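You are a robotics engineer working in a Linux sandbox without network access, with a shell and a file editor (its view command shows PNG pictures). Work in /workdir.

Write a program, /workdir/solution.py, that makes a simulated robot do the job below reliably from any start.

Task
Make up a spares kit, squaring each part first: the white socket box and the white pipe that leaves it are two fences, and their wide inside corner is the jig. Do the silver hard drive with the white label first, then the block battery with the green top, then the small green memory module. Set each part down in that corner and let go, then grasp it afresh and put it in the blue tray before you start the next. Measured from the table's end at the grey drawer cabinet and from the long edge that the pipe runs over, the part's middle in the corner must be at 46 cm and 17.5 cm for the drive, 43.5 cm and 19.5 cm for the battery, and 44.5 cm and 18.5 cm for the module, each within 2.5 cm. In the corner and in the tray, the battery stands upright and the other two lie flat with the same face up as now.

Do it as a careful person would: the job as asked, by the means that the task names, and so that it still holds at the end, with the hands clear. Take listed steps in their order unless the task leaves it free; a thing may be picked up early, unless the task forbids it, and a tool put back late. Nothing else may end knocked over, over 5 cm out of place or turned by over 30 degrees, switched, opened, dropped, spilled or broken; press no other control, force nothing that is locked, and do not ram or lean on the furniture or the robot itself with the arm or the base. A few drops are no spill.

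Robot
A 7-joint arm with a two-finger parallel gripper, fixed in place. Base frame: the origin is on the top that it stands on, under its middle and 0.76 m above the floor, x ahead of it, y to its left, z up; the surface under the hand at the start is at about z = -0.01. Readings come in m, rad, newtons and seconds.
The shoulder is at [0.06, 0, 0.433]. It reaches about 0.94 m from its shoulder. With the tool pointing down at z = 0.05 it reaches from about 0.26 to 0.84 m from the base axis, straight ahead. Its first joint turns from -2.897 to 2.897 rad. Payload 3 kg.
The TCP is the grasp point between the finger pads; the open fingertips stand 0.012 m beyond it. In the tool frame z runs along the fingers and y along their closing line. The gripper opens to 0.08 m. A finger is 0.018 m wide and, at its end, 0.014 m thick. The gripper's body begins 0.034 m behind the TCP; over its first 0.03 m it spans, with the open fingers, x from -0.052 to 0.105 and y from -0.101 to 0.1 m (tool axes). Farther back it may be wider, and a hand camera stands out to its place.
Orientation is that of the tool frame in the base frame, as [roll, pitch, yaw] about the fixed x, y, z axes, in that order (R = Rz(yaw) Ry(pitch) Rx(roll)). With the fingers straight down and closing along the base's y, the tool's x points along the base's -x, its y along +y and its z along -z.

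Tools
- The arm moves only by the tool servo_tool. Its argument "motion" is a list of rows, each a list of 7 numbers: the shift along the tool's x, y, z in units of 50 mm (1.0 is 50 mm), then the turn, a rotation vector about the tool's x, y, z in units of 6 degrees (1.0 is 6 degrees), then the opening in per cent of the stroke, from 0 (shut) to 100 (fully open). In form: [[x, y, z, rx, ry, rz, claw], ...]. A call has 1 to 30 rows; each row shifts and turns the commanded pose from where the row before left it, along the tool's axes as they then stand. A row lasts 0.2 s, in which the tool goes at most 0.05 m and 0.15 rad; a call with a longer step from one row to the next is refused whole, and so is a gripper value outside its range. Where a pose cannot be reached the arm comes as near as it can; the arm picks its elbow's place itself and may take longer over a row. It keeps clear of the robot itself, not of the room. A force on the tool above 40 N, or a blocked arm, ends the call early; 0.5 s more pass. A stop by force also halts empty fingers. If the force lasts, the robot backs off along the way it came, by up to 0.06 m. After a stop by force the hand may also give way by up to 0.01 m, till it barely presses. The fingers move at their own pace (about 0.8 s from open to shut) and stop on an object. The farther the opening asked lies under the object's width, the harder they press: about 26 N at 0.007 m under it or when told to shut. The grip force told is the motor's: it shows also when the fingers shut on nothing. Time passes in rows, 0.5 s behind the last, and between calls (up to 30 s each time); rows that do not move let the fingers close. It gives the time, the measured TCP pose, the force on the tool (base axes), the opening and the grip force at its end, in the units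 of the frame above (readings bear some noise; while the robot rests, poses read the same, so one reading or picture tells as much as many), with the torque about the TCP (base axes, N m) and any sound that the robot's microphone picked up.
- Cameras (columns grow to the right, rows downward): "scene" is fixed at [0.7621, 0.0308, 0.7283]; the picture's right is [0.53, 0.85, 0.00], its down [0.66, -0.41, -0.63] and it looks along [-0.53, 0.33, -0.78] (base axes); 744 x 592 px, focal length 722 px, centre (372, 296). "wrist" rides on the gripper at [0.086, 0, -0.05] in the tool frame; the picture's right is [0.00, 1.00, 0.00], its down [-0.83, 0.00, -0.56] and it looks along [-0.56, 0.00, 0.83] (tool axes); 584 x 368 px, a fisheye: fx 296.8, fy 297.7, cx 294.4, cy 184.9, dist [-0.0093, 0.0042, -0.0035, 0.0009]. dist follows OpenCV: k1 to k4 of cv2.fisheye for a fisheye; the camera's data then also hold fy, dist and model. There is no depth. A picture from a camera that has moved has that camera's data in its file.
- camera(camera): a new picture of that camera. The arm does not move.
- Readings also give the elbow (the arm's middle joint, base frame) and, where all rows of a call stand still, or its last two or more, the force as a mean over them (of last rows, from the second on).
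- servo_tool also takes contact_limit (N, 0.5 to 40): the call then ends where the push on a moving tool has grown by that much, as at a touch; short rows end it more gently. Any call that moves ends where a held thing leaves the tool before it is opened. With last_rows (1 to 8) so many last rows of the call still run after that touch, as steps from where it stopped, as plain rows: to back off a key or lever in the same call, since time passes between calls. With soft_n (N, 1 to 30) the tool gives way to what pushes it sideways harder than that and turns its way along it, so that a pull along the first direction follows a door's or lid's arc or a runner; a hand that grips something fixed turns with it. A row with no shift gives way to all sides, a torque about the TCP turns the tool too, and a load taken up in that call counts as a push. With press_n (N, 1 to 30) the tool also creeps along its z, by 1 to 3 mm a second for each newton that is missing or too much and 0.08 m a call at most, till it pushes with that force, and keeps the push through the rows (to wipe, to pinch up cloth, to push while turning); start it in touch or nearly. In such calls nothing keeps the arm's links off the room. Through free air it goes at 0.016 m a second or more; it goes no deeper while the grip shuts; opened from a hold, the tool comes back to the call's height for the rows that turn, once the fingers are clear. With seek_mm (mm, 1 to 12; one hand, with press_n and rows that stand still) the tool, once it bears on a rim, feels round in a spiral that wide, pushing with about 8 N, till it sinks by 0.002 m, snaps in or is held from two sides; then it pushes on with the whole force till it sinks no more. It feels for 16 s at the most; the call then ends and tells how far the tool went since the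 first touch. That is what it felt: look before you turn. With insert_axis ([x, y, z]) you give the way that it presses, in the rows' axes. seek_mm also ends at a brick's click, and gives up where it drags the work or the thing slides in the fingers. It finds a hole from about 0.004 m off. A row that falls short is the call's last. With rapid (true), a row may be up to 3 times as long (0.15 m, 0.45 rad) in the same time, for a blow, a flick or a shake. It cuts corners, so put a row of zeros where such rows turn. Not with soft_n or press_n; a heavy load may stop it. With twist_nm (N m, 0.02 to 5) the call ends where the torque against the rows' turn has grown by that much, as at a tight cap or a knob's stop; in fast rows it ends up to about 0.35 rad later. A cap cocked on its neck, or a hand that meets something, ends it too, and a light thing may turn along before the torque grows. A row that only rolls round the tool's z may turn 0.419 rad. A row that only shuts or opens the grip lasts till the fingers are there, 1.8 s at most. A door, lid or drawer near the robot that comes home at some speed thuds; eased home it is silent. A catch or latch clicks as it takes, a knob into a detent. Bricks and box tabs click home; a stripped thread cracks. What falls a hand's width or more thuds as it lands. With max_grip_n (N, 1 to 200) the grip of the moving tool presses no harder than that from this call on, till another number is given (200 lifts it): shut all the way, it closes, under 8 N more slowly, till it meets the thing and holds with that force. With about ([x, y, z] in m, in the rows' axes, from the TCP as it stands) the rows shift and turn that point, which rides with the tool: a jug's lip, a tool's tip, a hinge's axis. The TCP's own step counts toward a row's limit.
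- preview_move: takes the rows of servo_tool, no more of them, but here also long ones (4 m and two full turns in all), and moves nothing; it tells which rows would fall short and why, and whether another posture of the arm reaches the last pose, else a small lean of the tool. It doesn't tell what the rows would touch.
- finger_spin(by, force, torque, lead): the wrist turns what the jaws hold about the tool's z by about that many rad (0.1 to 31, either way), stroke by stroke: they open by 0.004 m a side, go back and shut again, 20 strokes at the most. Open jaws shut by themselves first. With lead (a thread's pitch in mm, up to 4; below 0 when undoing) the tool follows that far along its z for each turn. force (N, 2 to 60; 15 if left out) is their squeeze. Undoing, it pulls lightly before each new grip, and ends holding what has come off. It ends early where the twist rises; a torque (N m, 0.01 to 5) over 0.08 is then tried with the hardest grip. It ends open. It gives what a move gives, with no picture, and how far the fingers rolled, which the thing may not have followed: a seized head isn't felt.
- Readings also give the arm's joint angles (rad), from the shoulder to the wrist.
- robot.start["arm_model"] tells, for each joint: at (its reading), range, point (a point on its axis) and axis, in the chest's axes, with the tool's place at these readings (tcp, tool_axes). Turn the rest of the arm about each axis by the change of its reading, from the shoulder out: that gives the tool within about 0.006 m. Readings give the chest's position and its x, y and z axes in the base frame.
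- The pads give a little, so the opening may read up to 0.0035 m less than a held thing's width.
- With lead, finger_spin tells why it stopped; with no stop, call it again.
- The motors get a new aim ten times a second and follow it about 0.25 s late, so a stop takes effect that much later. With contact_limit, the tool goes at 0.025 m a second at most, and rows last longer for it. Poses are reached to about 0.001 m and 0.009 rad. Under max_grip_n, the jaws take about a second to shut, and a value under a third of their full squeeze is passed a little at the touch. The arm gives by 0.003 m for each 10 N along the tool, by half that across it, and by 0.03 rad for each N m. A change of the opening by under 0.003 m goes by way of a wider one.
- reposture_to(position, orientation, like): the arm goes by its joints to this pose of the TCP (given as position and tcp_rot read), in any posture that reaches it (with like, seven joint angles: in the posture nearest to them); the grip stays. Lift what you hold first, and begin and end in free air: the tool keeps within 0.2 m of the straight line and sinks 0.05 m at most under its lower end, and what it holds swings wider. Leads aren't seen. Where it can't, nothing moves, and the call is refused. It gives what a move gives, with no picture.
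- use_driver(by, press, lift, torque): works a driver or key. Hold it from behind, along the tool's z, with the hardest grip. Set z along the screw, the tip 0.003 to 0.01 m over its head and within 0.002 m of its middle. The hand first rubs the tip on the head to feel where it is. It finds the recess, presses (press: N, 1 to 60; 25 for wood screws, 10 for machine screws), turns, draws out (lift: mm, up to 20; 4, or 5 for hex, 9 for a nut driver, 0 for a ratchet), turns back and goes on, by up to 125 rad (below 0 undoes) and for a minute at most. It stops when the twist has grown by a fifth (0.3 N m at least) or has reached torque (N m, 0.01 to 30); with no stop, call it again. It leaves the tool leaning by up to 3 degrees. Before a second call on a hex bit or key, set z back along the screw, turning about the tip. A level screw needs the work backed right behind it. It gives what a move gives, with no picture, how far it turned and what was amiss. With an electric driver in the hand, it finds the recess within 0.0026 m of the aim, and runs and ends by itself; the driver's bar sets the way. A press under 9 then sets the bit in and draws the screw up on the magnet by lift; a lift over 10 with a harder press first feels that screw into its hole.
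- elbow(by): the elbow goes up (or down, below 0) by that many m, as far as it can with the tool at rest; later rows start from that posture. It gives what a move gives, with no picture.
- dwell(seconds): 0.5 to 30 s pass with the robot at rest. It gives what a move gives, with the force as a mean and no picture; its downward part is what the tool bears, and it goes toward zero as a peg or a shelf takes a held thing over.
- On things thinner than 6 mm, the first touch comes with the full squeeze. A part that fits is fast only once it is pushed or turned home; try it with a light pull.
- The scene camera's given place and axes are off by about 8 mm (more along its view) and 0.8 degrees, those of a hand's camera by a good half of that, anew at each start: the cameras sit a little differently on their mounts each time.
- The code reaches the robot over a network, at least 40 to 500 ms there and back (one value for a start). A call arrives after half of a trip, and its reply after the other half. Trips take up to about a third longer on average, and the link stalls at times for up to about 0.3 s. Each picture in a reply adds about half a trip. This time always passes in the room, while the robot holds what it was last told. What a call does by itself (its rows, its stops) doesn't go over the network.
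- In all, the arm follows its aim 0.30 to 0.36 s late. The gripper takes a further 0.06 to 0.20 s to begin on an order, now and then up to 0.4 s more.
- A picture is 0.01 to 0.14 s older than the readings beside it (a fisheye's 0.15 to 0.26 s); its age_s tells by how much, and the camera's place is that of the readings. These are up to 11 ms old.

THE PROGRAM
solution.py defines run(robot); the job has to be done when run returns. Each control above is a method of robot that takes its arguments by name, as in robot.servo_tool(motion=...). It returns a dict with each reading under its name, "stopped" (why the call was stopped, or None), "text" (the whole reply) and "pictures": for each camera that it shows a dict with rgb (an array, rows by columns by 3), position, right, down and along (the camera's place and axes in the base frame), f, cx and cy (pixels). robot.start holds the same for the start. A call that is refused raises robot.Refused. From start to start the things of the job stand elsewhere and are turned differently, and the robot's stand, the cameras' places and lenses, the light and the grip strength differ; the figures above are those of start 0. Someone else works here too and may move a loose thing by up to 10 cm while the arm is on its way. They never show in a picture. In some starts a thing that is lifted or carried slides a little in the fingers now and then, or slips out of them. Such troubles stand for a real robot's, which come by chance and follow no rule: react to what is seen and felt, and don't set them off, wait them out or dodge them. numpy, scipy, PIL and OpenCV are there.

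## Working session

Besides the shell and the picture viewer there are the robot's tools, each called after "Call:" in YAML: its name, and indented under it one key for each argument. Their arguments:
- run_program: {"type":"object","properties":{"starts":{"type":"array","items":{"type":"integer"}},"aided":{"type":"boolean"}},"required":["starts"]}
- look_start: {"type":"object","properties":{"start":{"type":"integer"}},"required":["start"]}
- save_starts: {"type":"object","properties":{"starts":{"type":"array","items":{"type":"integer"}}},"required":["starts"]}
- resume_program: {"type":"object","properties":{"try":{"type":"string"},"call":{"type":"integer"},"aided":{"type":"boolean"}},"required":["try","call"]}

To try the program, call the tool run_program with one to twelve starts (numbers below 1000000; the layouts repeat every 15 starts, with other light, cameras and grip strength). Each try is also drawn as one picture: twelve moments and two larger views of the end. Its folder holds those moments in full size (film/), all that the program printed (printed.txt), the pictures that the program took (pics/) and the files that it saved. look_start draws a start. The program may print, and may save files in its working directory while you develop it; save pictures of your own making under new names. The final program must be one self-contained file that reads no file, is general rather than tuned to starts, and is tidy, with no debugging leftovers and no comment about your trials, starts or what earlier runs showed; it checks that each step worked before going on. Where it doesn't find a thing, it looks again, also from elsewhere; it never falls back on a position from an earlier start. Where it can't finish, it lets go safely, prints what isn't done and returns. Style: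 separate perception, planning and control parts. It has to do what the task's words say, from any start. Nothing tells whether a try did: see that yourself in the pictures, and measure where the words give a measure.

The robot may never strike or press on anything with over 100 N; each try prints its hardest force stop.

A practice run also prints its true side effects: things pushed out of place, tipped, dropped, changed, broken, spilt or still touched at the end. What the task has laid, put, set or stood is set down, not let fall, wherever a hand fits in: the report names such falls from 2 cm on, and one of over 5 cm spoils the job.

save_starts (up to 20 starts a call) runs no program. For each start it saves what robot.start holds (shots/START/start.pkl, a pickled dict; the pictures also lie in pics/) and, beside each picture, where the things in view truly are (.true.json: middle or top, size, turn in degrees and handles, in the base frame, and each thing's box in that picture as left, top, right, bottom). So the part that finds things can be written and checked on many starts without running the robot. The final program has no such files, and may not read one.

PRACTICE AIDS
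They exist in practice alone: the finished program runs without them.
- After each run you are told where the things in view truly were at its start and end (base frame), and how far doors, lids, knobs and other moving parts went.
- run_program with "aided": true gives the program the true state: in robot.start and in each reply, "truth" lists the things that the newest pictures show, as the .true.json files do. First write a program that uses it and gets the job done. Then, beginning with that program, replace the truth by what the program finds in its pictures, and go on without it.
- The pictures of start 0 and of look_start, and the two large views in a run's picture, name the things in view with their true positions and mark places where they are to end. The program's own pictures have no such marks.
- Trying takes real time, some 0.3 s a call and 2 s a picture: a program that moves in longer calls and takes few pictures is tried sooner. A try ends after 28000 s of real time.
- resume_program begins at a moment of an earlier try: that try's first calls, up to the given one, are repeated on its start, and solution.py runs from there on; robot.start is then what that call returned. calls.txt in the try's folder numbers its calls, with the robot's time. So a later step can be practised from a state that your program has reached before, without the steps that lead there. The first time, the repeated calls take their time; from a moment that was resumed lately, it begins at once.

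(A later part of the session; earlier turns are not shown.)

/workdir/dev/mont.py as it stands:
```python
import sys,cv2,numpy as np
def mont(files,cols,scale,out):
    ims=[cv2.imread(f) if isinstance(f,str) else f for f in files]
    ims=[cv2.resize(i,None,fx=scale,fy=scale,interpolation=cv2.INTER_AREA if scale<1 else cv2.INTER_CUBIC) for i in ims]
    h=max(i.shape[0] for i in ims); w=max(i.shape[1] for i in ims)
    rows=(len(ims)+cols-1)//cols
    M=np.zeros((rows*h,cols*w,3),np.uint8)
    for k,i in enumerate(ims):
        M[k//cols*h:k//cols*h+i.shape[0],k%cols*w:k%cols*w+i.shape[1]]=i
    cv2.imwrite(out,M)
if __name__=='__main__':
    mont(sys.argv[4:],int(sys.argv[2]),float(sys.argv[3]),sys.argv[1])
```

View /workdir/dev/m1.png

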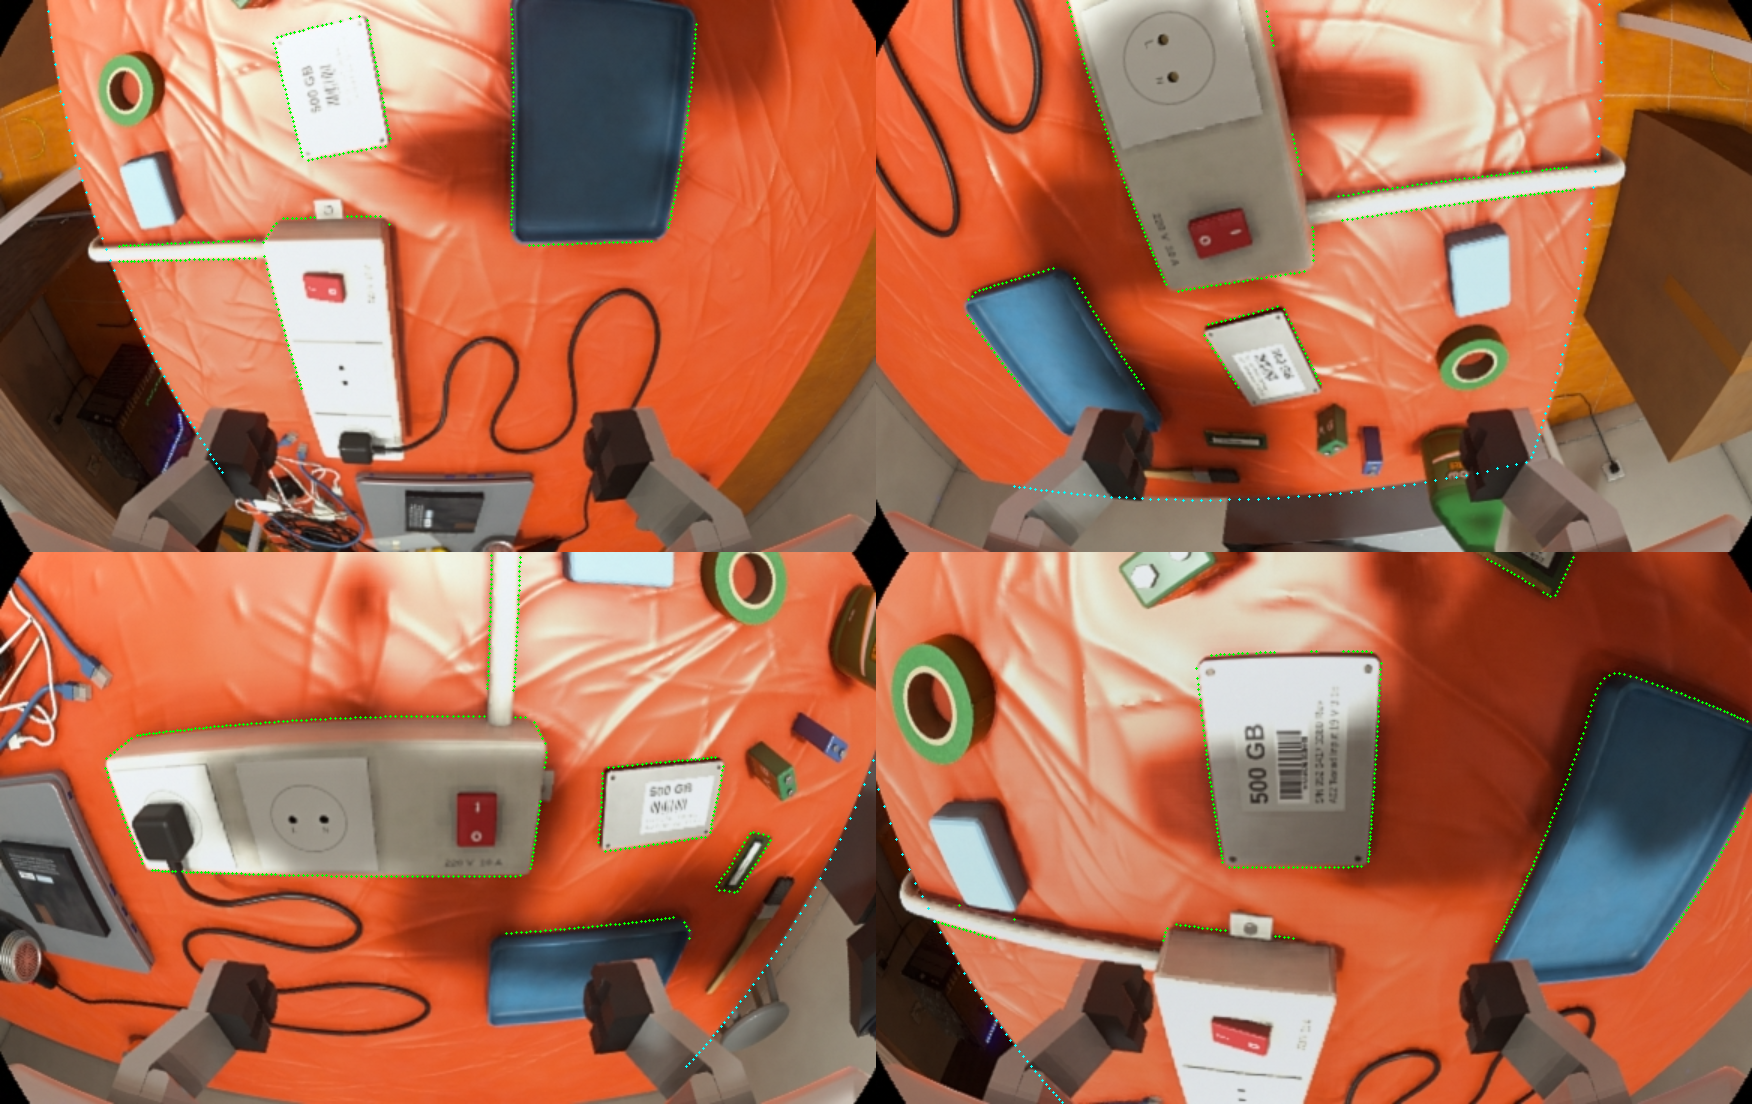

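```bash
cd /workdir
cat > solution.py <<'E'
import numpy as np, pickle, time
from scipy.spatial.transform import Rotation as Rot
def down(h): return Rot.from_euler('xyz',[np.pi,0,np.pi+h]).as_matrix()
wrap=lambda a,per=2*np.pi:(a+per/2)%per-per/2
azim=lambda p:np.arctan2(p[1],p[0]-.06)
rad=np.radians
class Arm:
    def __init__(s,robot):
        s.r=robot; s.take(robot.start); s.claw=100; s.log=[]
    def take(s,d):
        s.d=d; s.p=np.array(d['position']); s.R=Rot.from_euler('xyz',d['tcp_rot']).as_matrix(); return d
    def go(s,p,h=None,claw=None,step=0.03,tail=1,**k):
        if claw is not None: s.claw=claw
        p=np.array(p,float); un=lambda h,p:azim(p)+rad(45)+wrap(h-azim(p)-rad(45))
        h0=un(np.arctan2(-s.R[1,0],-s.R[0,0]),s.p); h=h0 if h is None else un(h,p)
        n=int(max(1,np.ceil(np.linalg.norm(p-s.p)/step),np.ceil(abs(h-h0)/0.13)))
        rows=[];Rc=s.R
        for i in range(n):
            Rn=down(h0+(h-h0)*(i+1)/n)
            rows.append([*(Rc.T@(p-s.p)/n/0.05),*(Rot.from_matrix(Rc.T@Rn).as_rotvec(degrees=True)/6),s.claw]); Rc=Rn
        rows+=[[0]*6+[s.claw]]*tail
        for i in range(0,len(rows),30):
            q0=s.d['joint angles']
            d=s.take(s.r.servo_tool(motion=[[float(x) for x in r] for r in rows[i:i+30]],**k)); s.log.append((q0,rows[i:i+30],d['joint angles'],d['stopped']))
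            if d['stopped']: break
        s.out.append(f"t{d['time']} go {np.round(p,4)} err {np.round((s.p-p)*1000,1)} F{d['wrist_force']} gap {d['finger_gap']} {d['grasp_force']} q{d['joint angles']} {d['stopped']}")
        if d['stopped'] and 'as was asked' not in d['stopped']: print(s.out[-1])
        if 'sound' in d['text'] or 'heard' in d['text']: print(d['time'],[l for l in d['text'].split('\n') if 'sound' in l or 'heard' in l])
        return d
def run(robot):
    a=Arm(robot); a.out=[]; out=[]
    try: job(robot,a,out)
    finally:
        pickle.dump(dict(views=out,log=a.log,model=robot.start['arm_model']),open('views.pkl','wb')); open('log.txt','w').write('\n'.join(a.out))
def job(robot,a,out):
    K={}
    def learn(d):
        tr=d['truth']; tr=tr['things'] if isinstance(tr,dict) else tr
        for t in tr:
            if 'centre' not in t: continue
            n=t['name']
            if n=='block battery':
                if 'spare hard drive' not in K: continue
                K.setdefault('ty',round((K['spare hard drive']['yaw']-8)/45)*45)
                if abs(wrap(t['yaw']-K['ty']+15,360))<1.1 and ('blue' not in K or np.linalg.norm(np.subtract(K['blue']['centre'],t['centre']))<.01): n='blue'
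            if n in K and 'plug' not in n and np.linalg.norm(np.subtract(K[n]['centre'],t['centre']))>.004 and n!=K.get('busy'): print('MOVED',a.d['time'],n,K[n]['centre'],K[n].get('yaw'),t['centre'],t.get('yaw'),'tcp',a.p)
            K[n]=t
        return tr
    def snap(tag,c='wrist'):
        d=robot.camera(camera=c); out.append(dict(tag=tag,cam=c,pic=d['pictures'][c],truth=learn(d),p=a.p,R=a.R,gap=a.d['finger_gap'],q=a.d['joint angles']))
    for c in ('scene','wrist'): out.append(dict(tag='start',cam=c,pic=robot.start['pictures'][c],truth=learn(robot.start),p=a.p,R=a.R,gap=.08,q=a.d['joint angles']))
    sc=robot.start['pictures']['scene']; c=sc['position']-sc['along']*sc['position'][2]/sc['along'][2]; az=azim(c)
    a.go([*a.p[:2],.38]); a.go([.06+.38*np.cos(az),.38*np.sin(az),.38],az,tail=2); snap('over'); snap('over','scene')
    th=rad(K['ty']+180); U=np.array([np.cos(th),np.sin(th),0]);V=np.array([-U[1],U[0],0]);Z=np.array([0,0,1.])
    O=np.array(K['socket box switch']['centre'])-.405*U-.265*V-.045*Z
    T=lambda u,v,z:O+u*U+v*V+z*Z
    C=T(.28,.3,.31)
    for rel in (-80,-15,50,115,180):
        h=azim(C)+rad(rel); a.go(C-.07*np.array([np.cos(h),np.sin(h),0]),h,tail=2); snap('ring')
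    H=th+np.pi/2
    a.go(T(.48,.17,.28),H); a.go(T(.48,.17,.18),H,tail=2); snap('jig')
    def pose(n):
        t=K[n]; return np.array(t['centre']),rad(t['yaw']+(90 if 'module' in n else 0))
    def inhand(n,tag):
        snap(tag); p,y=pose(n); s=f"  {tag} t{a.d['time']} inhand {np.round(a.R.T@(p-a.p)*1000)} tilt {K[n]['tilt']} gap {a.d['finger_gap']}"; a.out.append(s)
        cur=a.R.T@(p-a.p)
        if np.linalg.norm(cur-K['ref'])>.003 or K[n]['tilt']>2: print(n,s); K['ref']=cur
    def pick(n,w,hz,pref):
        for k in range(3):
            p,y=pose(n); h=pref+wrap(y-pref,np.pi); op=min(100,(w+.02)/.0008)
            if np.linalg.norm(p[:2]-a.p[:2])>.02:
                a.go([*a.p[:2],max(a.p[2],O[2]+.2)]); a.go([*p[:2],a.p[2]],h,100); a.go([*p[:2],O[2]+.17],h,tail=2); snap('high '+n)
                if np.linalg.norm(pose(n)[0]-p)>.003: continue
            a.go([*p[:2],O[2]+.09+hz],h,100,tail=2); snap('low '+n)
            if np.linalg.norm(pose(n)[0]-p)<.003: break
        K['busy']=n
        a.go([*p[:2],O[2]+.03+2*hz],h,op); a.go([*p[:2],O[2]+.022+2*hz],h)
        a.go([*p[:2],O[2]+(.01 if not hz else .012+hz)],h,step=.001 if not hz else .004,contact_limit=3)
        a.go(a.p,claw=0,tail=2); K['ref']=a.R.T@(p-a.p); a.go(a.p+[0,0,.02],step=.01); inhand(n,'lifted')
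        a.go(a.p+[0,0,.05]); return abs(a.d['finger_gap']-w)<.005
    def put(n,w,hz,p,h,tag):
        a.go([*p[:2],a.p[2]],h,tail=2); inhand(n,'carried')
        if abs(a.d['finger_gap']-w)>.005: return False
        a.go(p+[0,0,.035+hz],h); a.go(p+[0,0,.024+hz],h,tail=2); inhand(n,'lowered')
        a.go(p+[0,0,.005+hz],h,step=.001,contact_limit=3)
        a.go(a.p,claw=(w+.008)/.0008,tail=2); a.go(a.p+[0,0,.04],step=.01); a.go(p+[0,0,.1+hz],claw=100,tail=2); snap(tag+' '+n)
        print(tag,n,np.round((pose(n)[0]-p)*1000),round(np.degrees(wrap(pose(n)[1]-h,np.pi))),K[n]['tilt']); K['busy']=None; return True
    for n,w,hz,tx in (('spare hard drive',.07,0,-.012),('block battery',.017,.02,-.072),('spare memory module',.03,0,.06)):
        goal={'spare hard drive':T(.46,.161,0),'block battery':T(.435,.195,0),'spare memory module':T(.445,.177,0)}[n]
        for k in range(3):
            if pick(n,w,hz,th+(rad(90) if hz or 'module' in n else 0)) and put(n,w,hz,goal,H,'corner'): break
            a.go([*a.p[:2],O[2]+.25],claw=100,tail=2); snap('lost'); snap('lost','scene'); print('LOST',n,K[n])
        for k in range(3):
            ok=pick(n,w,hz,H)
            t=K['blue parts tray']; y=th+wrap(rad(t['yaw'])-th,np.pi); p=np.array([*t['centre'][:2],O[2]+.003])-tx*np.array([np.cos(y),np.sin(y),0])
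            if ok and put(n,w,hz,p,y+(0 if hz else np.pi/2),'tray'): break
            a.go([*a.p[:2],O[2]+.25],claw=100,tail=2); snap('lost'); snap('lost','scene'); print('LOST',n,K[n])
    a.go([*a.p[:2],O[2]+.25],tail=2); snap('end'); snap('end','scene')
E
cp solution.py dev/aided.py
```

```text
(no output)
```

Call:
run_program:
  starts: [0,2,8]
  aided: true

```text
start 0: the program ran to its end; ended at 195 s after 146 calls; force stops 0; side effects: none; picture: runs/004_start0/film.png
truly, at the start (base frame, m): spare hard drive middle [0.402, 0.315, -0.006], turned -127.0 degrees; orange work table top [0.751, 0.907, -0.01], turned -135.0 degrees; blue parts tray top [0.275, 0.474, -0.007], turned -132.0 degrees; block battery middle [0.375, 0.225, 0.014], turned -9.0 degrees; spare memory module middle [0.275, 0.278, -0.008], turned -147.0 degrees; blue parts tray middle [0.275, 0.474, -0.001], turned -132.0 degrees; dusting brush middle [0.151, 0.317, -0.006], turned -51.0 degrees; socket box switch middle [0.517, 0.41, 0.035], turned to 12.0 degrees (shut -12.0, open 12.0); block battery middle [0.367, 0.17, 0.014], turned -150.0 degrees; flux cleaner bottle middle [0.41, 0.071, 0.102], turned 115.0 degrees; flux cleaner bottle trigger middle [0.423, 0.043, 0.17], turned to -0.0 degrees (shut 0.0, open 20.0); insulating tape middle [0.509, 0.17, 0.0], turned -135.0 degrees; foam wiping pad middle [0.576, 0.237, 0.002]
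truly, at the end (base frame, m): spare hard drive middle [0.283, 0.483, -0.002], turned -42.0 degrees; blue parts tray top [0.275, 0.474, -0.007], turned -132.0 degrees; block battery middle [0.323, 0.526, 0.018], turned -132.0 degrees; spare memory module middle [0.235, 0.43, -0.004], turned -132.0 degrees; blue parts tray middle [0.275, 0.474, -0.001], turned -132.0 degrees; dusting brush middle [0.151, 0.317, -0.006], turned -51.0 degrees; socket box switch middle [0.517, 0.41, 0.035], turned to 12.0 degrees (shut -12.0, open 12.0); block battery middle [0.367, 0.17, 0.014], turned -150.0 degrees; flux cleaner bottle middle [0.41, 0.071, 0.102], turned 115.0 degrees; flux cleaner bottle trigger middle [0.423, 0.043, 0.17], turned to -0.0 degrees (shut 0.0, open 20.0); insulating tape middle [0.509, 0.17, 0.0], turned -135.0 degrees
truly, parts that move: socket box switch turns from -12 (shut) to 12 (open) degrees: 12 at the start, 12 to 12 on the way, 12 at the end; flux cleaner bottle trigger turns from 0 (shut) to 20 (open) degrees: -0 at the start, -0 to -0 on the way, -0 at the end
corner spare hard drive [ 1. -0.  4.] 0 0
tray spare hard drive [-0.  1.  5.] 0 0
corner block battery [ 0.  1. 24.] 0 0
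tray block battery [ 1. -1. 25.] 0 0
corner spare memory module [ 0. -1.  2.] 0 0
tray spare memory module [0. 1. 3.] 0 0

start 2: the program crashed; ended at 232 s after 151 calls; force stops 0; side effects: none; picture: runs/004_start2/film.png
truly, at the start (base frame, m): spare hard drive middle [0.278, 0.377, 0.004], turned 8.0 degrees; blue parts tray top [0.27, 0.189, 0.003], turned 3.0 degrees; block battery middle [0.37, 0.496, 0.024], turned 0.0 degrees; spare memory module middle [0.495, 0.402, 0.002], turned -12.0 degrees; dusting brush middle [0.469, 0.213, 0.004], turned 84.0 degrees; block battery middle [0.42, 0.469, 0.024], turned -15.0 degrees; blue parts tray middle [0.27, 0.189, 0.009], turned 3.0 degrees; flux cleaner bottle middle [0.46, 0.64, 0.112], turned -110.0 degrees
truly, at the end (base frame, m): spare hard drive middle [0.26, 0.188, 0.008], turned 93.0 degrees; orange work table top [-0.373, 0.29, 0.0], turned 0.0 degrees; blue parts tray top [0.27, 0.189, 0.003], turned 3.0 degrees; block battery middle [0.37, 0.496, 0.024], turned 0.0 degrees; spare memory module middle [0.495, 0.402, 0.002], turned -12.0 degrees; block battery middle [0.42, 0.469, 0.024], turned -15.0 degrees; blue parts tray middle [0.27, 0.189, 0.009], turned 3.0 degrees; dusting brush middle [0.469, 0.213, 0.004], turned 84.0 degrees; socket box switch middle [0.145, 0.476, 0.045], turned to 12.0 degrees (shut -12.0, open 12.0); flux cleaner bottle middle [0.46, 0.64, 0.112], turned -110.0 degrees; insulating tape middle [0.32, 0.64, 0.01], turned 0.0 degrees; foam wiping pad middle [0.225, 0.64, 0.012]; hair dryer plug middle [-0.065, 0.475, 0.049], turned 0.0 degrees
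truly, parts that move: socket box switch turns from -12 (shut) to 12 (open) degrees: 12 at the start, 12 to 12 on the way, 12 at the end; flux cleaner bottle trigger turns from 0 (shut) to 20 (open) degrees: -0 at the start, -0 to -0 on the way, -0 at the end
corner spare hard drive [-0.  0.  4.] 0 0
tray spare hard drive [ 2. -0.  5.] 0 0
LOST block battery {'name': 'block battery', 'centre': [0.37, 0.496, 0.024], 'size': [0.026, 0.017, 0.048], 'yaw': 0.0, 'tilt': 0, 'foot_top_z': [0.0, 0.048]}
LOST block battery {'name': 'block battery', 'centre': [0.37, 0.496, 0.024], 'size': [0.026, 0.017, 0.048], 'yaw': 0.0, 'tilt': 0, 'foot_top_z': [0.0, 0.048]}
LOST block battery {'name': 'block battery', 'centre': [0.37, 0.496, 0.024], 'size': [0.026, 0.017, 0.048], 'yaw': 0.0, 'tilt': 0, 'foot_top_z': [0.0, 0.048]}
LOST block battery {'name': 'block battery', 'centre': [0.37, 0.496, 0.024], 'size': [0.026, 0.017, 0.048], 'yaw': 0.0, 'tilt': 0, 'foot_top_z': [0.0, 0.048]}
LOST block battery {'name': 'block battery', 'centre': [0.37, 0.496, 0.024], 'size': [0.026, 0.017, 0.048], 'yaw': 0.0, 'tilt': 0, 'foot_top_z': [0.0, 0.048]}
Traceback (most recent call last):
  File "solution.py", line 32, in run
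    try: job(robot,a,out)
         ~~~^^^^^^^^^^^^^
  File "solution.py", line 94, in job
    ok=pick(n,w,hz,H)
  File "solution.py", line 74, in pick
    a.go([*p[:2],O[2]+.09+hz],h,100,tail=2); snap('low '+n)
    ~~~~^^^^^^^^^^^^^^^^^^^^^^^^^^^^^^^^^^^
  File "solution.py", line 24, in go
    d=s.take(s.r.servo_tool(motion=[[float(x) for x in r] for r in rows[i:i+30]],**k)); s.log.append((q0,rows[i:i+30],d['joint angles'],d['stopped']))
             ~~~~~~~~~~~~~~^^^^^^^^^^^^^^^^^^^^^^^^^^^^^^^^^^^^^^^^^^^^^^^^^^^^^^^^^^
Refused: row 1 steps farther than a row can; nothing moved

start 8: the program ran to its end; ended at 217 s after 146 calls; force stops 0; side effects: none; picture: runs/004_start8/film.png
truly, at the start (base frame, m): spare hard drive middle [0.544, 0.01, -0.006], turned -172.0 degrees; orange work table top [1.173, 0.16, -0.01], turned 180.0 degrees; blue parts tray top [0.471, 0.23, -0.007], turned -177.0 degrees; block battery middle [0.39, -0.016, 0.014], turned -28.0 degrees; spare memory module middle [0.317, 0.045, -0.008], turned 168.0 degrees; flux cleaner bottle trigger middle [0.33, -0.219, 0.17], turned to -0.0 degrees (shut 0.0, open 20.0); flux cleaner bottle middle [0.34, -0.19, 0.102], turned 70.0 degrees; socket box switch middle [0.655, -0.026, 0.035], turned to 12.0 degrees (shut -12.0, open 12.0); block battery middle [0.321, -0.05, 0.014], turned 165.0 degrees; insulating tape middle [0.48, -0.19, 0.0], turned 180.0 degrees; foam wiping pad middle [0.575, -0.19, 0.002]; blue parts tray middle [0.471, 0.23, -0.001], turned -177.0 degrees; dusting brush middle [0.272, 0.206, -0.006], turned -96.0 degrees; hair dryer plug middle [0.865, -0.025, 0.039], turned 180.0 degrees
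truly, at the end (base frame, m): spare hard drive middle [0.484, 0.231, -0.003], turned -87.0 degrees; blue parts tray top [0.47, 0.23, -0.007], turned -177.0 degrees; block battery middle [0.541, 0.234, 0.018], turned -177.0 degrees; spare memory module middle [0.41, 0.226, -0.005], turned -177.0 degrees; blue parts tray middle [0.47, 0.23, -0.001], turned -177.0 degrees; dusting brush middle [0.272, 0.206, -0.006], turned -96.0 degrees; block battery middle [0.321, -0.05, 0.014], turned 165.0 degrees; socket box switch middle [0.655, -0.026, 0.035], turned to 12.0 degrees (shut -12.0, open 12.0); flux cleaner bottle middle [0.34, -0.19, 0.102], turned 70.0 degrees
truly, parts that move: flux cleaner bottle trigger turns from 0 (shut) to 20 (open) degrees: -0 at the start, -0 to -0 on the way, -0 at the end; socket box switch turns from -12 (shut) to 12 (open) degrees: 12 at the start, 12 to 12 on the way, 12 at the end
corner spare hard drive [-1. -2.  4.] 0 0
tray spare hard drive [2. 0. 5.] 0 0
corner block battery [ 1. -1. 24.] 0 0
tray block battery [-1.  0. 25.] 0 0
corner spare memory module [-1. -1.  2.] 0 0
tray spare memory module [-1. -1.  2.] 0 0
```

```bash
cd /workdir; grep -n "" runs/004_start2/log.txt | sed -n '52,64p;108,125p' | cut -c1-230; ls -la runs/004_start2/views.pkl; df -h . | tail -1
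```

```text
52:t132.4 go [0.37  0.496 0.062] err [ -24.  -178.6  110.2] F[0.0, -0.3, -0.4] gap 0.0367 0.1 q[0.602, 0.569, 0.316, 2.033, 2.826, -0.574, -3.578] None
53:t136.3 go [0.37  0.496 0.032] err [ -19.4 -161.5  120.5] F[0.8, 0.6, 0.3] gap 0.0367 0.1 q[0.597, 0.648, 0.361, 1.976, 2.726, -0.569, -3.662] None
54:t138.0 go [0.3506 0.3345 0.1525] err [-0.7 -1.5 -0.8] F[0.3, 0.3, -0.3] gap 0.0 30.2 q[0.597, 0.644, 0.36, 1.983, 2.724, -0.564, -3.658] None
55:t139.3 go [0.3499 0.333  0.1717] err [ -1.2  -0.3 -17.9] F[0.3, 0.3, 0.4] gap 0.0 29.8 q[0.595, 0.639, 0.363, 1.988, 2.726, -0.565, -3.658] None
56:  lifted t139.3 inhand [-155.  -49.  132.] tilt 0 gap 0.0
57:t141.2 go [0.3487 0.3327 0.2038] err [ -0.9  -0.7 -42.8] F[0.7, 0.7, 0.9] gap 0.0 31.0 q[0.571, 0.621, 0.387, 1.998, 2.728, -0.571, -3.663] None
58:t143.1 go [0.3478 0.332  0.25  ] err [ -1.   -0.8 -85. ] F[0.8, -0.4, -0.6] gap 0.0796 0.1 q[0.569, 0.606, 0.393, 2.014, 2.723, -0.565, -3.655] None
59:t145.6 go [0.3468 0.3312 0.2   ] err [ -1.   -0.5 -33. ] F[0.5, 0.0, -0.5] gap 0.0796 0.0 q[0.567, 0.599, 0.396, 2.018, 2.724, -0.567, -3.655] None
60:t146.9 go [0.37  0.496 0.167] err [ -24.7 -164.6   -0.4] F[0.7, 0.2, 0.6] gap 0.0796 0.0 q[0.565, 0.6, 0.398, 2.016, 2.721, -0.569, -3.658] None
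61:t148.2 go [0.37  0.496 0.17 ] err [ -23.6 -163.2   -4.1] F[-0.6, -0.5, 0.4] gap 0.0796 0.0 q[0.559, 0.609, 0.41, 2.012, 2.707, -0.571, -3.663] None
62:t150.1 go [0.37  0.496 0.11 ] err [ -24.8 -160.8   53.2] F[-0.5, 0.0, 0.6] gap 0.0796 0.0 q[0.555, 0.618, 0.422, 2.009, 2.688, -0.571, -3.663] None
63:t152.6 go [0.37  0.496 0.07 ] err [ -25.5 -158.7   91.3] F[-0.3, 0.1, 0.6] gap 0.0374 0.0 q[0.553, 0.623, 0.433, 2.011, 2.665, -0.565, -3.655] None
64:t153.9 go [0.37  0.496 0.062] err [ -26.  -157.2   96.4] F[0.2, -0.6, 0.0] gap 0.0374 0.1 q[0.55, 0.634, 0.443, 2.007, 2.646, -0.564, -3.663] None
108:t229.5 go [0.37   0.496  0.1301] err [ -29.6 -135.8   -1.2] F[-0.9, -0.6, 0.9] gap 0.0798 0.1 q[0.476, 0.745, 0.621, 2.028, 2.265, -0.56, -3.653] None
109:t230.8 go [0.37  0.496 0.17 ] err [ -29.8 -135.   -41.1] F[-0.4, 0.5, 0.9] gap 0.0798 0.1 q[0.475, 0.747, 0.625, 2.026, 2.264, -0.562, -3.658] None
-rw-r--r-- 1 agent agent 35293663 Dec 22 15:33 runs/004_start2/views.pkl
/dev/vda        252G  1.6G   80G   2% /
```

```bash
cd /workdir; grep -n "" runs/004_start2/log.txt | sed -n '36,51p' | sed 's/F\[[^]]*\]//' | cut -c1-170; echo; for s in 0 8; do grep -o 'go \[[^]]*\]\|q\[[^]]*\]' runs/004_start$s/log.txt | paste - - | awk 'NR%6==0'; echo; done
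```

```text
36:  lifted t87.5 inhand [ 1. -0.  9.] tilt 0 gap 0.0691
37:t89.8 go [0.0891 0.5803 0.0828] err [-0.9 -0.3 -0.5]  gap 0.0691 39.5 q[1.126, 0.782, 0.354, 1.997, -0.583, 0.466, -2.796] None
38:t101.8 go [0.258  0.1884 0.0823] err [ 1.3  1.4 -1.2]  gap 0.0691 38.9 q[0.909, 0.51, 0.093, 2.597, 2.232, -0.056, 0.279] None
39:  carried t101.8 inhand [ 0. -0.  9.] tilt 0 gap 0.0691
40:t104.2 go [0.258  0.1884 0.038 ] err [-2.1 -0.4 -0.2]  gap 0.0691 38.4 q[1.114, 0.661, -0.093, 2.532, 2.344, 0.079, 0.209] None
41:t105.8 go [0.258  0.1884 0.027 ] err [ 0.5 -0.3  0.6]  gap 0.0691 39.3 q[1.103, 0.698, -0.091, 2.508, 2.332, 0.086, 0.215] None
42:  lowered t105.8 inhand [-0. -0.  9.] tilt 0 gap 0.0691
43:t110.2 go [0.258  0.1884 0.008 ] err [ 1.9 -0.5  8.7]  gap 0.0691 39.1 q[1.114, 0.738, -0.108, 2.48, 2.386, 0.103, 0.171] stopped in row 14: the force on the tool chan
44:t111.8 go [0.2599 0.1879 0.0167] err [0. 0. 0.]  gap 0.0781 0.2 q[1.114, 0.738, -0.108, 2.48, 2.386, 0.105, 0.171] None
45:t113.8 go [0.2599 0.1879 0.0567] err [ 1.4  0.8 -1. ]  gap 0.0781 0.0 q[0.995, 0.604, 0.003, 2.543, 2.292, -0.007, 0.232] None
46:t115.7 go [0.258  0.1884 0.103 ] err [-1.9 -1.1  1.2]  gap 0.0781 0.0 q[0.759, 0.435, 0.241, 2.642, 2.203, -0.124, 0.297] None
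47:t118.4 go [0.2561 0.1873 0.2   ] err [ 1.4 -0.8 -1.6]  gap 0.0781 0.2 q[-0.11, 0.281, 1.031, 2.627, 2.543, -0.435, -0.161] None
48:t125.1 go [0.37   0.496  0.1984] err [ -26.4 -217.7   -0.8]  gap 0.0781 0.1 q[0.478, 0.456, 0.372, 2.152, 2.854, -0.571, -3.279] None
49:t126.4 go [0.37  0.496 0.17 ] err [ -25.9 -211.2   25.6]  gap 0.0781 0.0 q[0.475, 0.473, 0.393, 2.136, 2.827, -0.576, -3.313] None
50:t128.5 go [0.37  0.496 0.11 ] err [ -26.2 -198.    77.7]  gap 0.0781 0.0 q[0.571, 0.499, 0.314, 2.1, 2.857, -0.569, -3.442] None
51:t131.2 go [0.37  0.496 0.07 ] err [ -24.2 -185.   107.7]  gap 0.0367 0.0 q[0.604, 0.543, 0.298, 2.054, 2.852, -0.569, -3.548] None

go [0.4697 0.3227 0.3   ]	q[0.955, 0.115, -0.288, 2.299, 0.052, 0.737, -2.164]
go [0.402 0.315 0.16 ]	q[1.491, 0.431, -0.646, 2.459, 0.686, 0.412, -0.681]
go [0.4028 0.3165 0.0223]	q[1.164, 0.799, -0.257, 2.244, 1.0, 0.218, -0.929]
go [0.6281 0.3762 0.0032]	q[0.78, 1.155, -0.22, 1.438, 0.365, 0.593, -1.974]
go [0.63  0.375 0.   ]	q[0.759, 1.15, -0.201, 1.447, 0.344, 0.578, -1.97]
go [0.283  0.4829 0.017 ]	q[1.306, 0.845, -0.112, 2.096, 0.382, 0.223, -1.546]
go [0.375  0.225  0.1908]	q[1.018, 0.086, -0.372, 2.763, 0.103, 0.298, -2.436]
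go [0.3751 0.2257 0.0227]	q[0.637, 0.705, 0.075, 2.548, 0.456, -0.117, -2.74]
go [0.5877 0.3817 0.015 ]	q[0.916, 1.054, -0.295, 1.616, 0.504, 0.55, -2.026]
go [0.588 0.383 0.052]	q[0.918, 0.981, -0.3, 1.663, 0.468, 0.572, -2.011]
go [0.3232 0.5275 0.048 ]	q[1.635, 0.942, -0.483, 1.894, 0.848, 0.522, -0.276]
go [0.3239 0.5275 0.19  ]	q[1.806, 0.653, -0.709, 2.025, 0.665, 0.71, -0.166]
go [0.275 0.278 0.   ]	q[0.611, 0.873, 0.449, 2.468, 1.164, -0.368, -2.375]
go [0.6075 0.3761 0.014 ]	q[0.951, 1.122, -0.374, 1.543, 0.623, 0.59, -2.108]
go [0.608 0.375 0.02 ]	q[0.932, 1.103, -0.36, 1.545, 0.585, 0.609, -2.091]
go [0.2349 0.4294 0.0727]	q[1.557, 0.632, -0.246, 2.363, 0.731, 0.216, -1.766]
go [0.2349 0.4294 0.093 ]	q[1.609, 0.567, -0.3, 2.403, 0.705, 0.248, -1.738]

go [ 0.5608 -0.0539  0.3   ]	q[0.183, 0.066, -0.291, 2.367, 0.033, 0.714, -2.155]
go [0.544 0.01  0.16 ]	q[0.737, 0.466, -0.627, 2.395, 0.661, 0.45, -0.59]
go [0.5448 0.009  0.0223]	q[0.445, 0.82, -0.279, 2.196, 0.949, 0.253, -0.822]
go [ 0.7094 -0.1306  0.0025]	q[-0.014, 1.105, -0.192, 1.546, 0.351, 0.524, -1.976]
go [ 0.709 -0.132  0.   ]	q[-0.019, 1.103, -0.187, 1.546, 0.342, 0.522, -1.972]
go [0.483  0.2306 0.017 ]	q[0.646, 0.789, -0.068, 2.258, 0.449, 0.11, -1.473]
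go [ 0.39   -0.016   0.1895]	q[0.433, -0.044, -0.506, 2.936, -0.099, 0.248, -2.635]
go [ 0.3894 -0.0169  0.0223]	q[-0.202, 0.724, 0.25, 2.679, 0.586, -0.295, -3.236]
go [ 0.685 -0.096  0.015]	q[0.26, 1.054, -0.407, 1.689, 0.705, 0.55, -2.15]
go [ 0.686 -0.097  0.052]	q[0.262, 0.979, -0.415, 1.735, 0.67, 0.572, -2.138]
go [0.5429 0.2338 0.048 ]	q[1.093, 0.899, -0.536, 2.059, 1.045, 0.478, -0.302]
go [0.5445 0.2333 0.19  ]	q[1.347, 0.6, -0.859, 2.215, 0.775, 0.656, -0.122]
go [0.317 0.045 0.   ]	q[1.653, 1.19, -0.738, 2.662, 2.183, 0.866, -2.433]
go [ 0.695 -0.114  0.014]	q[0.658, 1.473, -0.997, 1.56, 1.45, 0.998, -2.409]
go [ 0.694 -0.115  0.02 ]	q[0.627, 1.412, -0.948, 1.569, 1.37, 0.962, -2.398]
go [0.4111 0.2269 0.0713]	q[1.709, 0.911, -0.873, 2.416, 1.531, 0.653, -2.066]
go [0.4111 0.2269 0.093 ]	q[1.733, 0.853, -0.908, 2.447, 1.457, 0.641, -2.016]
```

```bash
cd /workdir; python3 - <<'E'
s=open('dev/aided.py').read()
s=s.replace("class Arm:","""def ik(p,h):
    r=np.hypot(p[0]-.06,p[1])-.088; z=p[2]+.207-.433; a=np.hypot(.316,.0825); b=np.hypot(.384,.0825); d=np.hypot(r,z)
    t=np.arctan2(r,z); A=np.arccos((a*a+d*d-b*b)/(2*a*d)); B=np.arccos((b*b+d*d-a*a)/(2*b*d))
    q2=t-A-np.arctan2(.0825,.316); f=t+B+np.arctan2(.0825,.384)
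    return [float(x) for x in (azim(p),q2,0,f-q2,0,np.pi-f,-(rad(45)+wrap(h-azim(p)-rad(45))))]
def zmax(p):
    r=np.hypot(p[0]-.06,p[1])-.088
    return 1 if r>.22 else .226-np.sqrt(.22**2-r*r)
class Arm:""")
s=s.replace("def run(robot):","""    def jump(s,p,h):
        p=np.array(p,float); q=ik(p,h); t=s.d['time']; q0=s.d['joint angles']
        try: d=s.take(s.r.reposture_to(position=[float(x) for x in p],orientation=[float(x) for x in Rot.from_matrix(down(h)).as_euler('xyz')],like=q))
        except s.r.Refused as e: print('REFUSED',s.p,p,np.round(q,2),e); return s.go(p,h)
        s.out.append(f"t{d['time']} JUMP dt {d['time']-t:.1f} dq {np.abs(np.subtract(q,q0)).max():.2f} {np.round(p,4)} err {np.round((s.p-p)*1000,1)} gap {d['finger_gap']} qerr{np.round(np.subtract(d['joint angles'],q),2)} {d['stopped']}")
        if d['stopped']: print(s.out[-1]); print(d['text'])
def run(robot):""")
s=s.replace("p=np.array(p,float); un=","p=np.array(p,float); p[2]=min(p[2],zmax(p)); un=")
s=s.replace("a.go(C-.07*np.array([np.cos(h),np.sin(h),0]),h,tail=2)","a.jump(C-.07*np.array([np.cos(h),np.sin(h),0]),h); a.take(robot.dwell(seconds=.5))")
s=s.replace("a.go(T(.48,.17,.28),H);","a.jump(T(.48,.17,.28),H);")
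s=s.replace("a.go([*p[:2],a.p[2]],h,100); a.go([*p[:2],O[2]+.17]","a.jump([*p[:2],min(a.p[2],zmax(p))],h); a.go([*p[:2],O[2]+.17]")
s=s.replace("a.go([*p[:2],a.p[2]],h,tail=2); inhand","a.jump([*p[:2],min(a.p[2],zmax(p))],h); inhand")
s=s.replace("p=np.array([*t['centre'][:2],O[2]+.003])-tx*","y+=np.pi*(K['ty']==0); p=np.array([*t['centre'][:2],O[2]+.003])-tx*")
open('dev/aided.py','w').write(s); open('solution.py','w').write(s)
E
```

```text
(no output)
```

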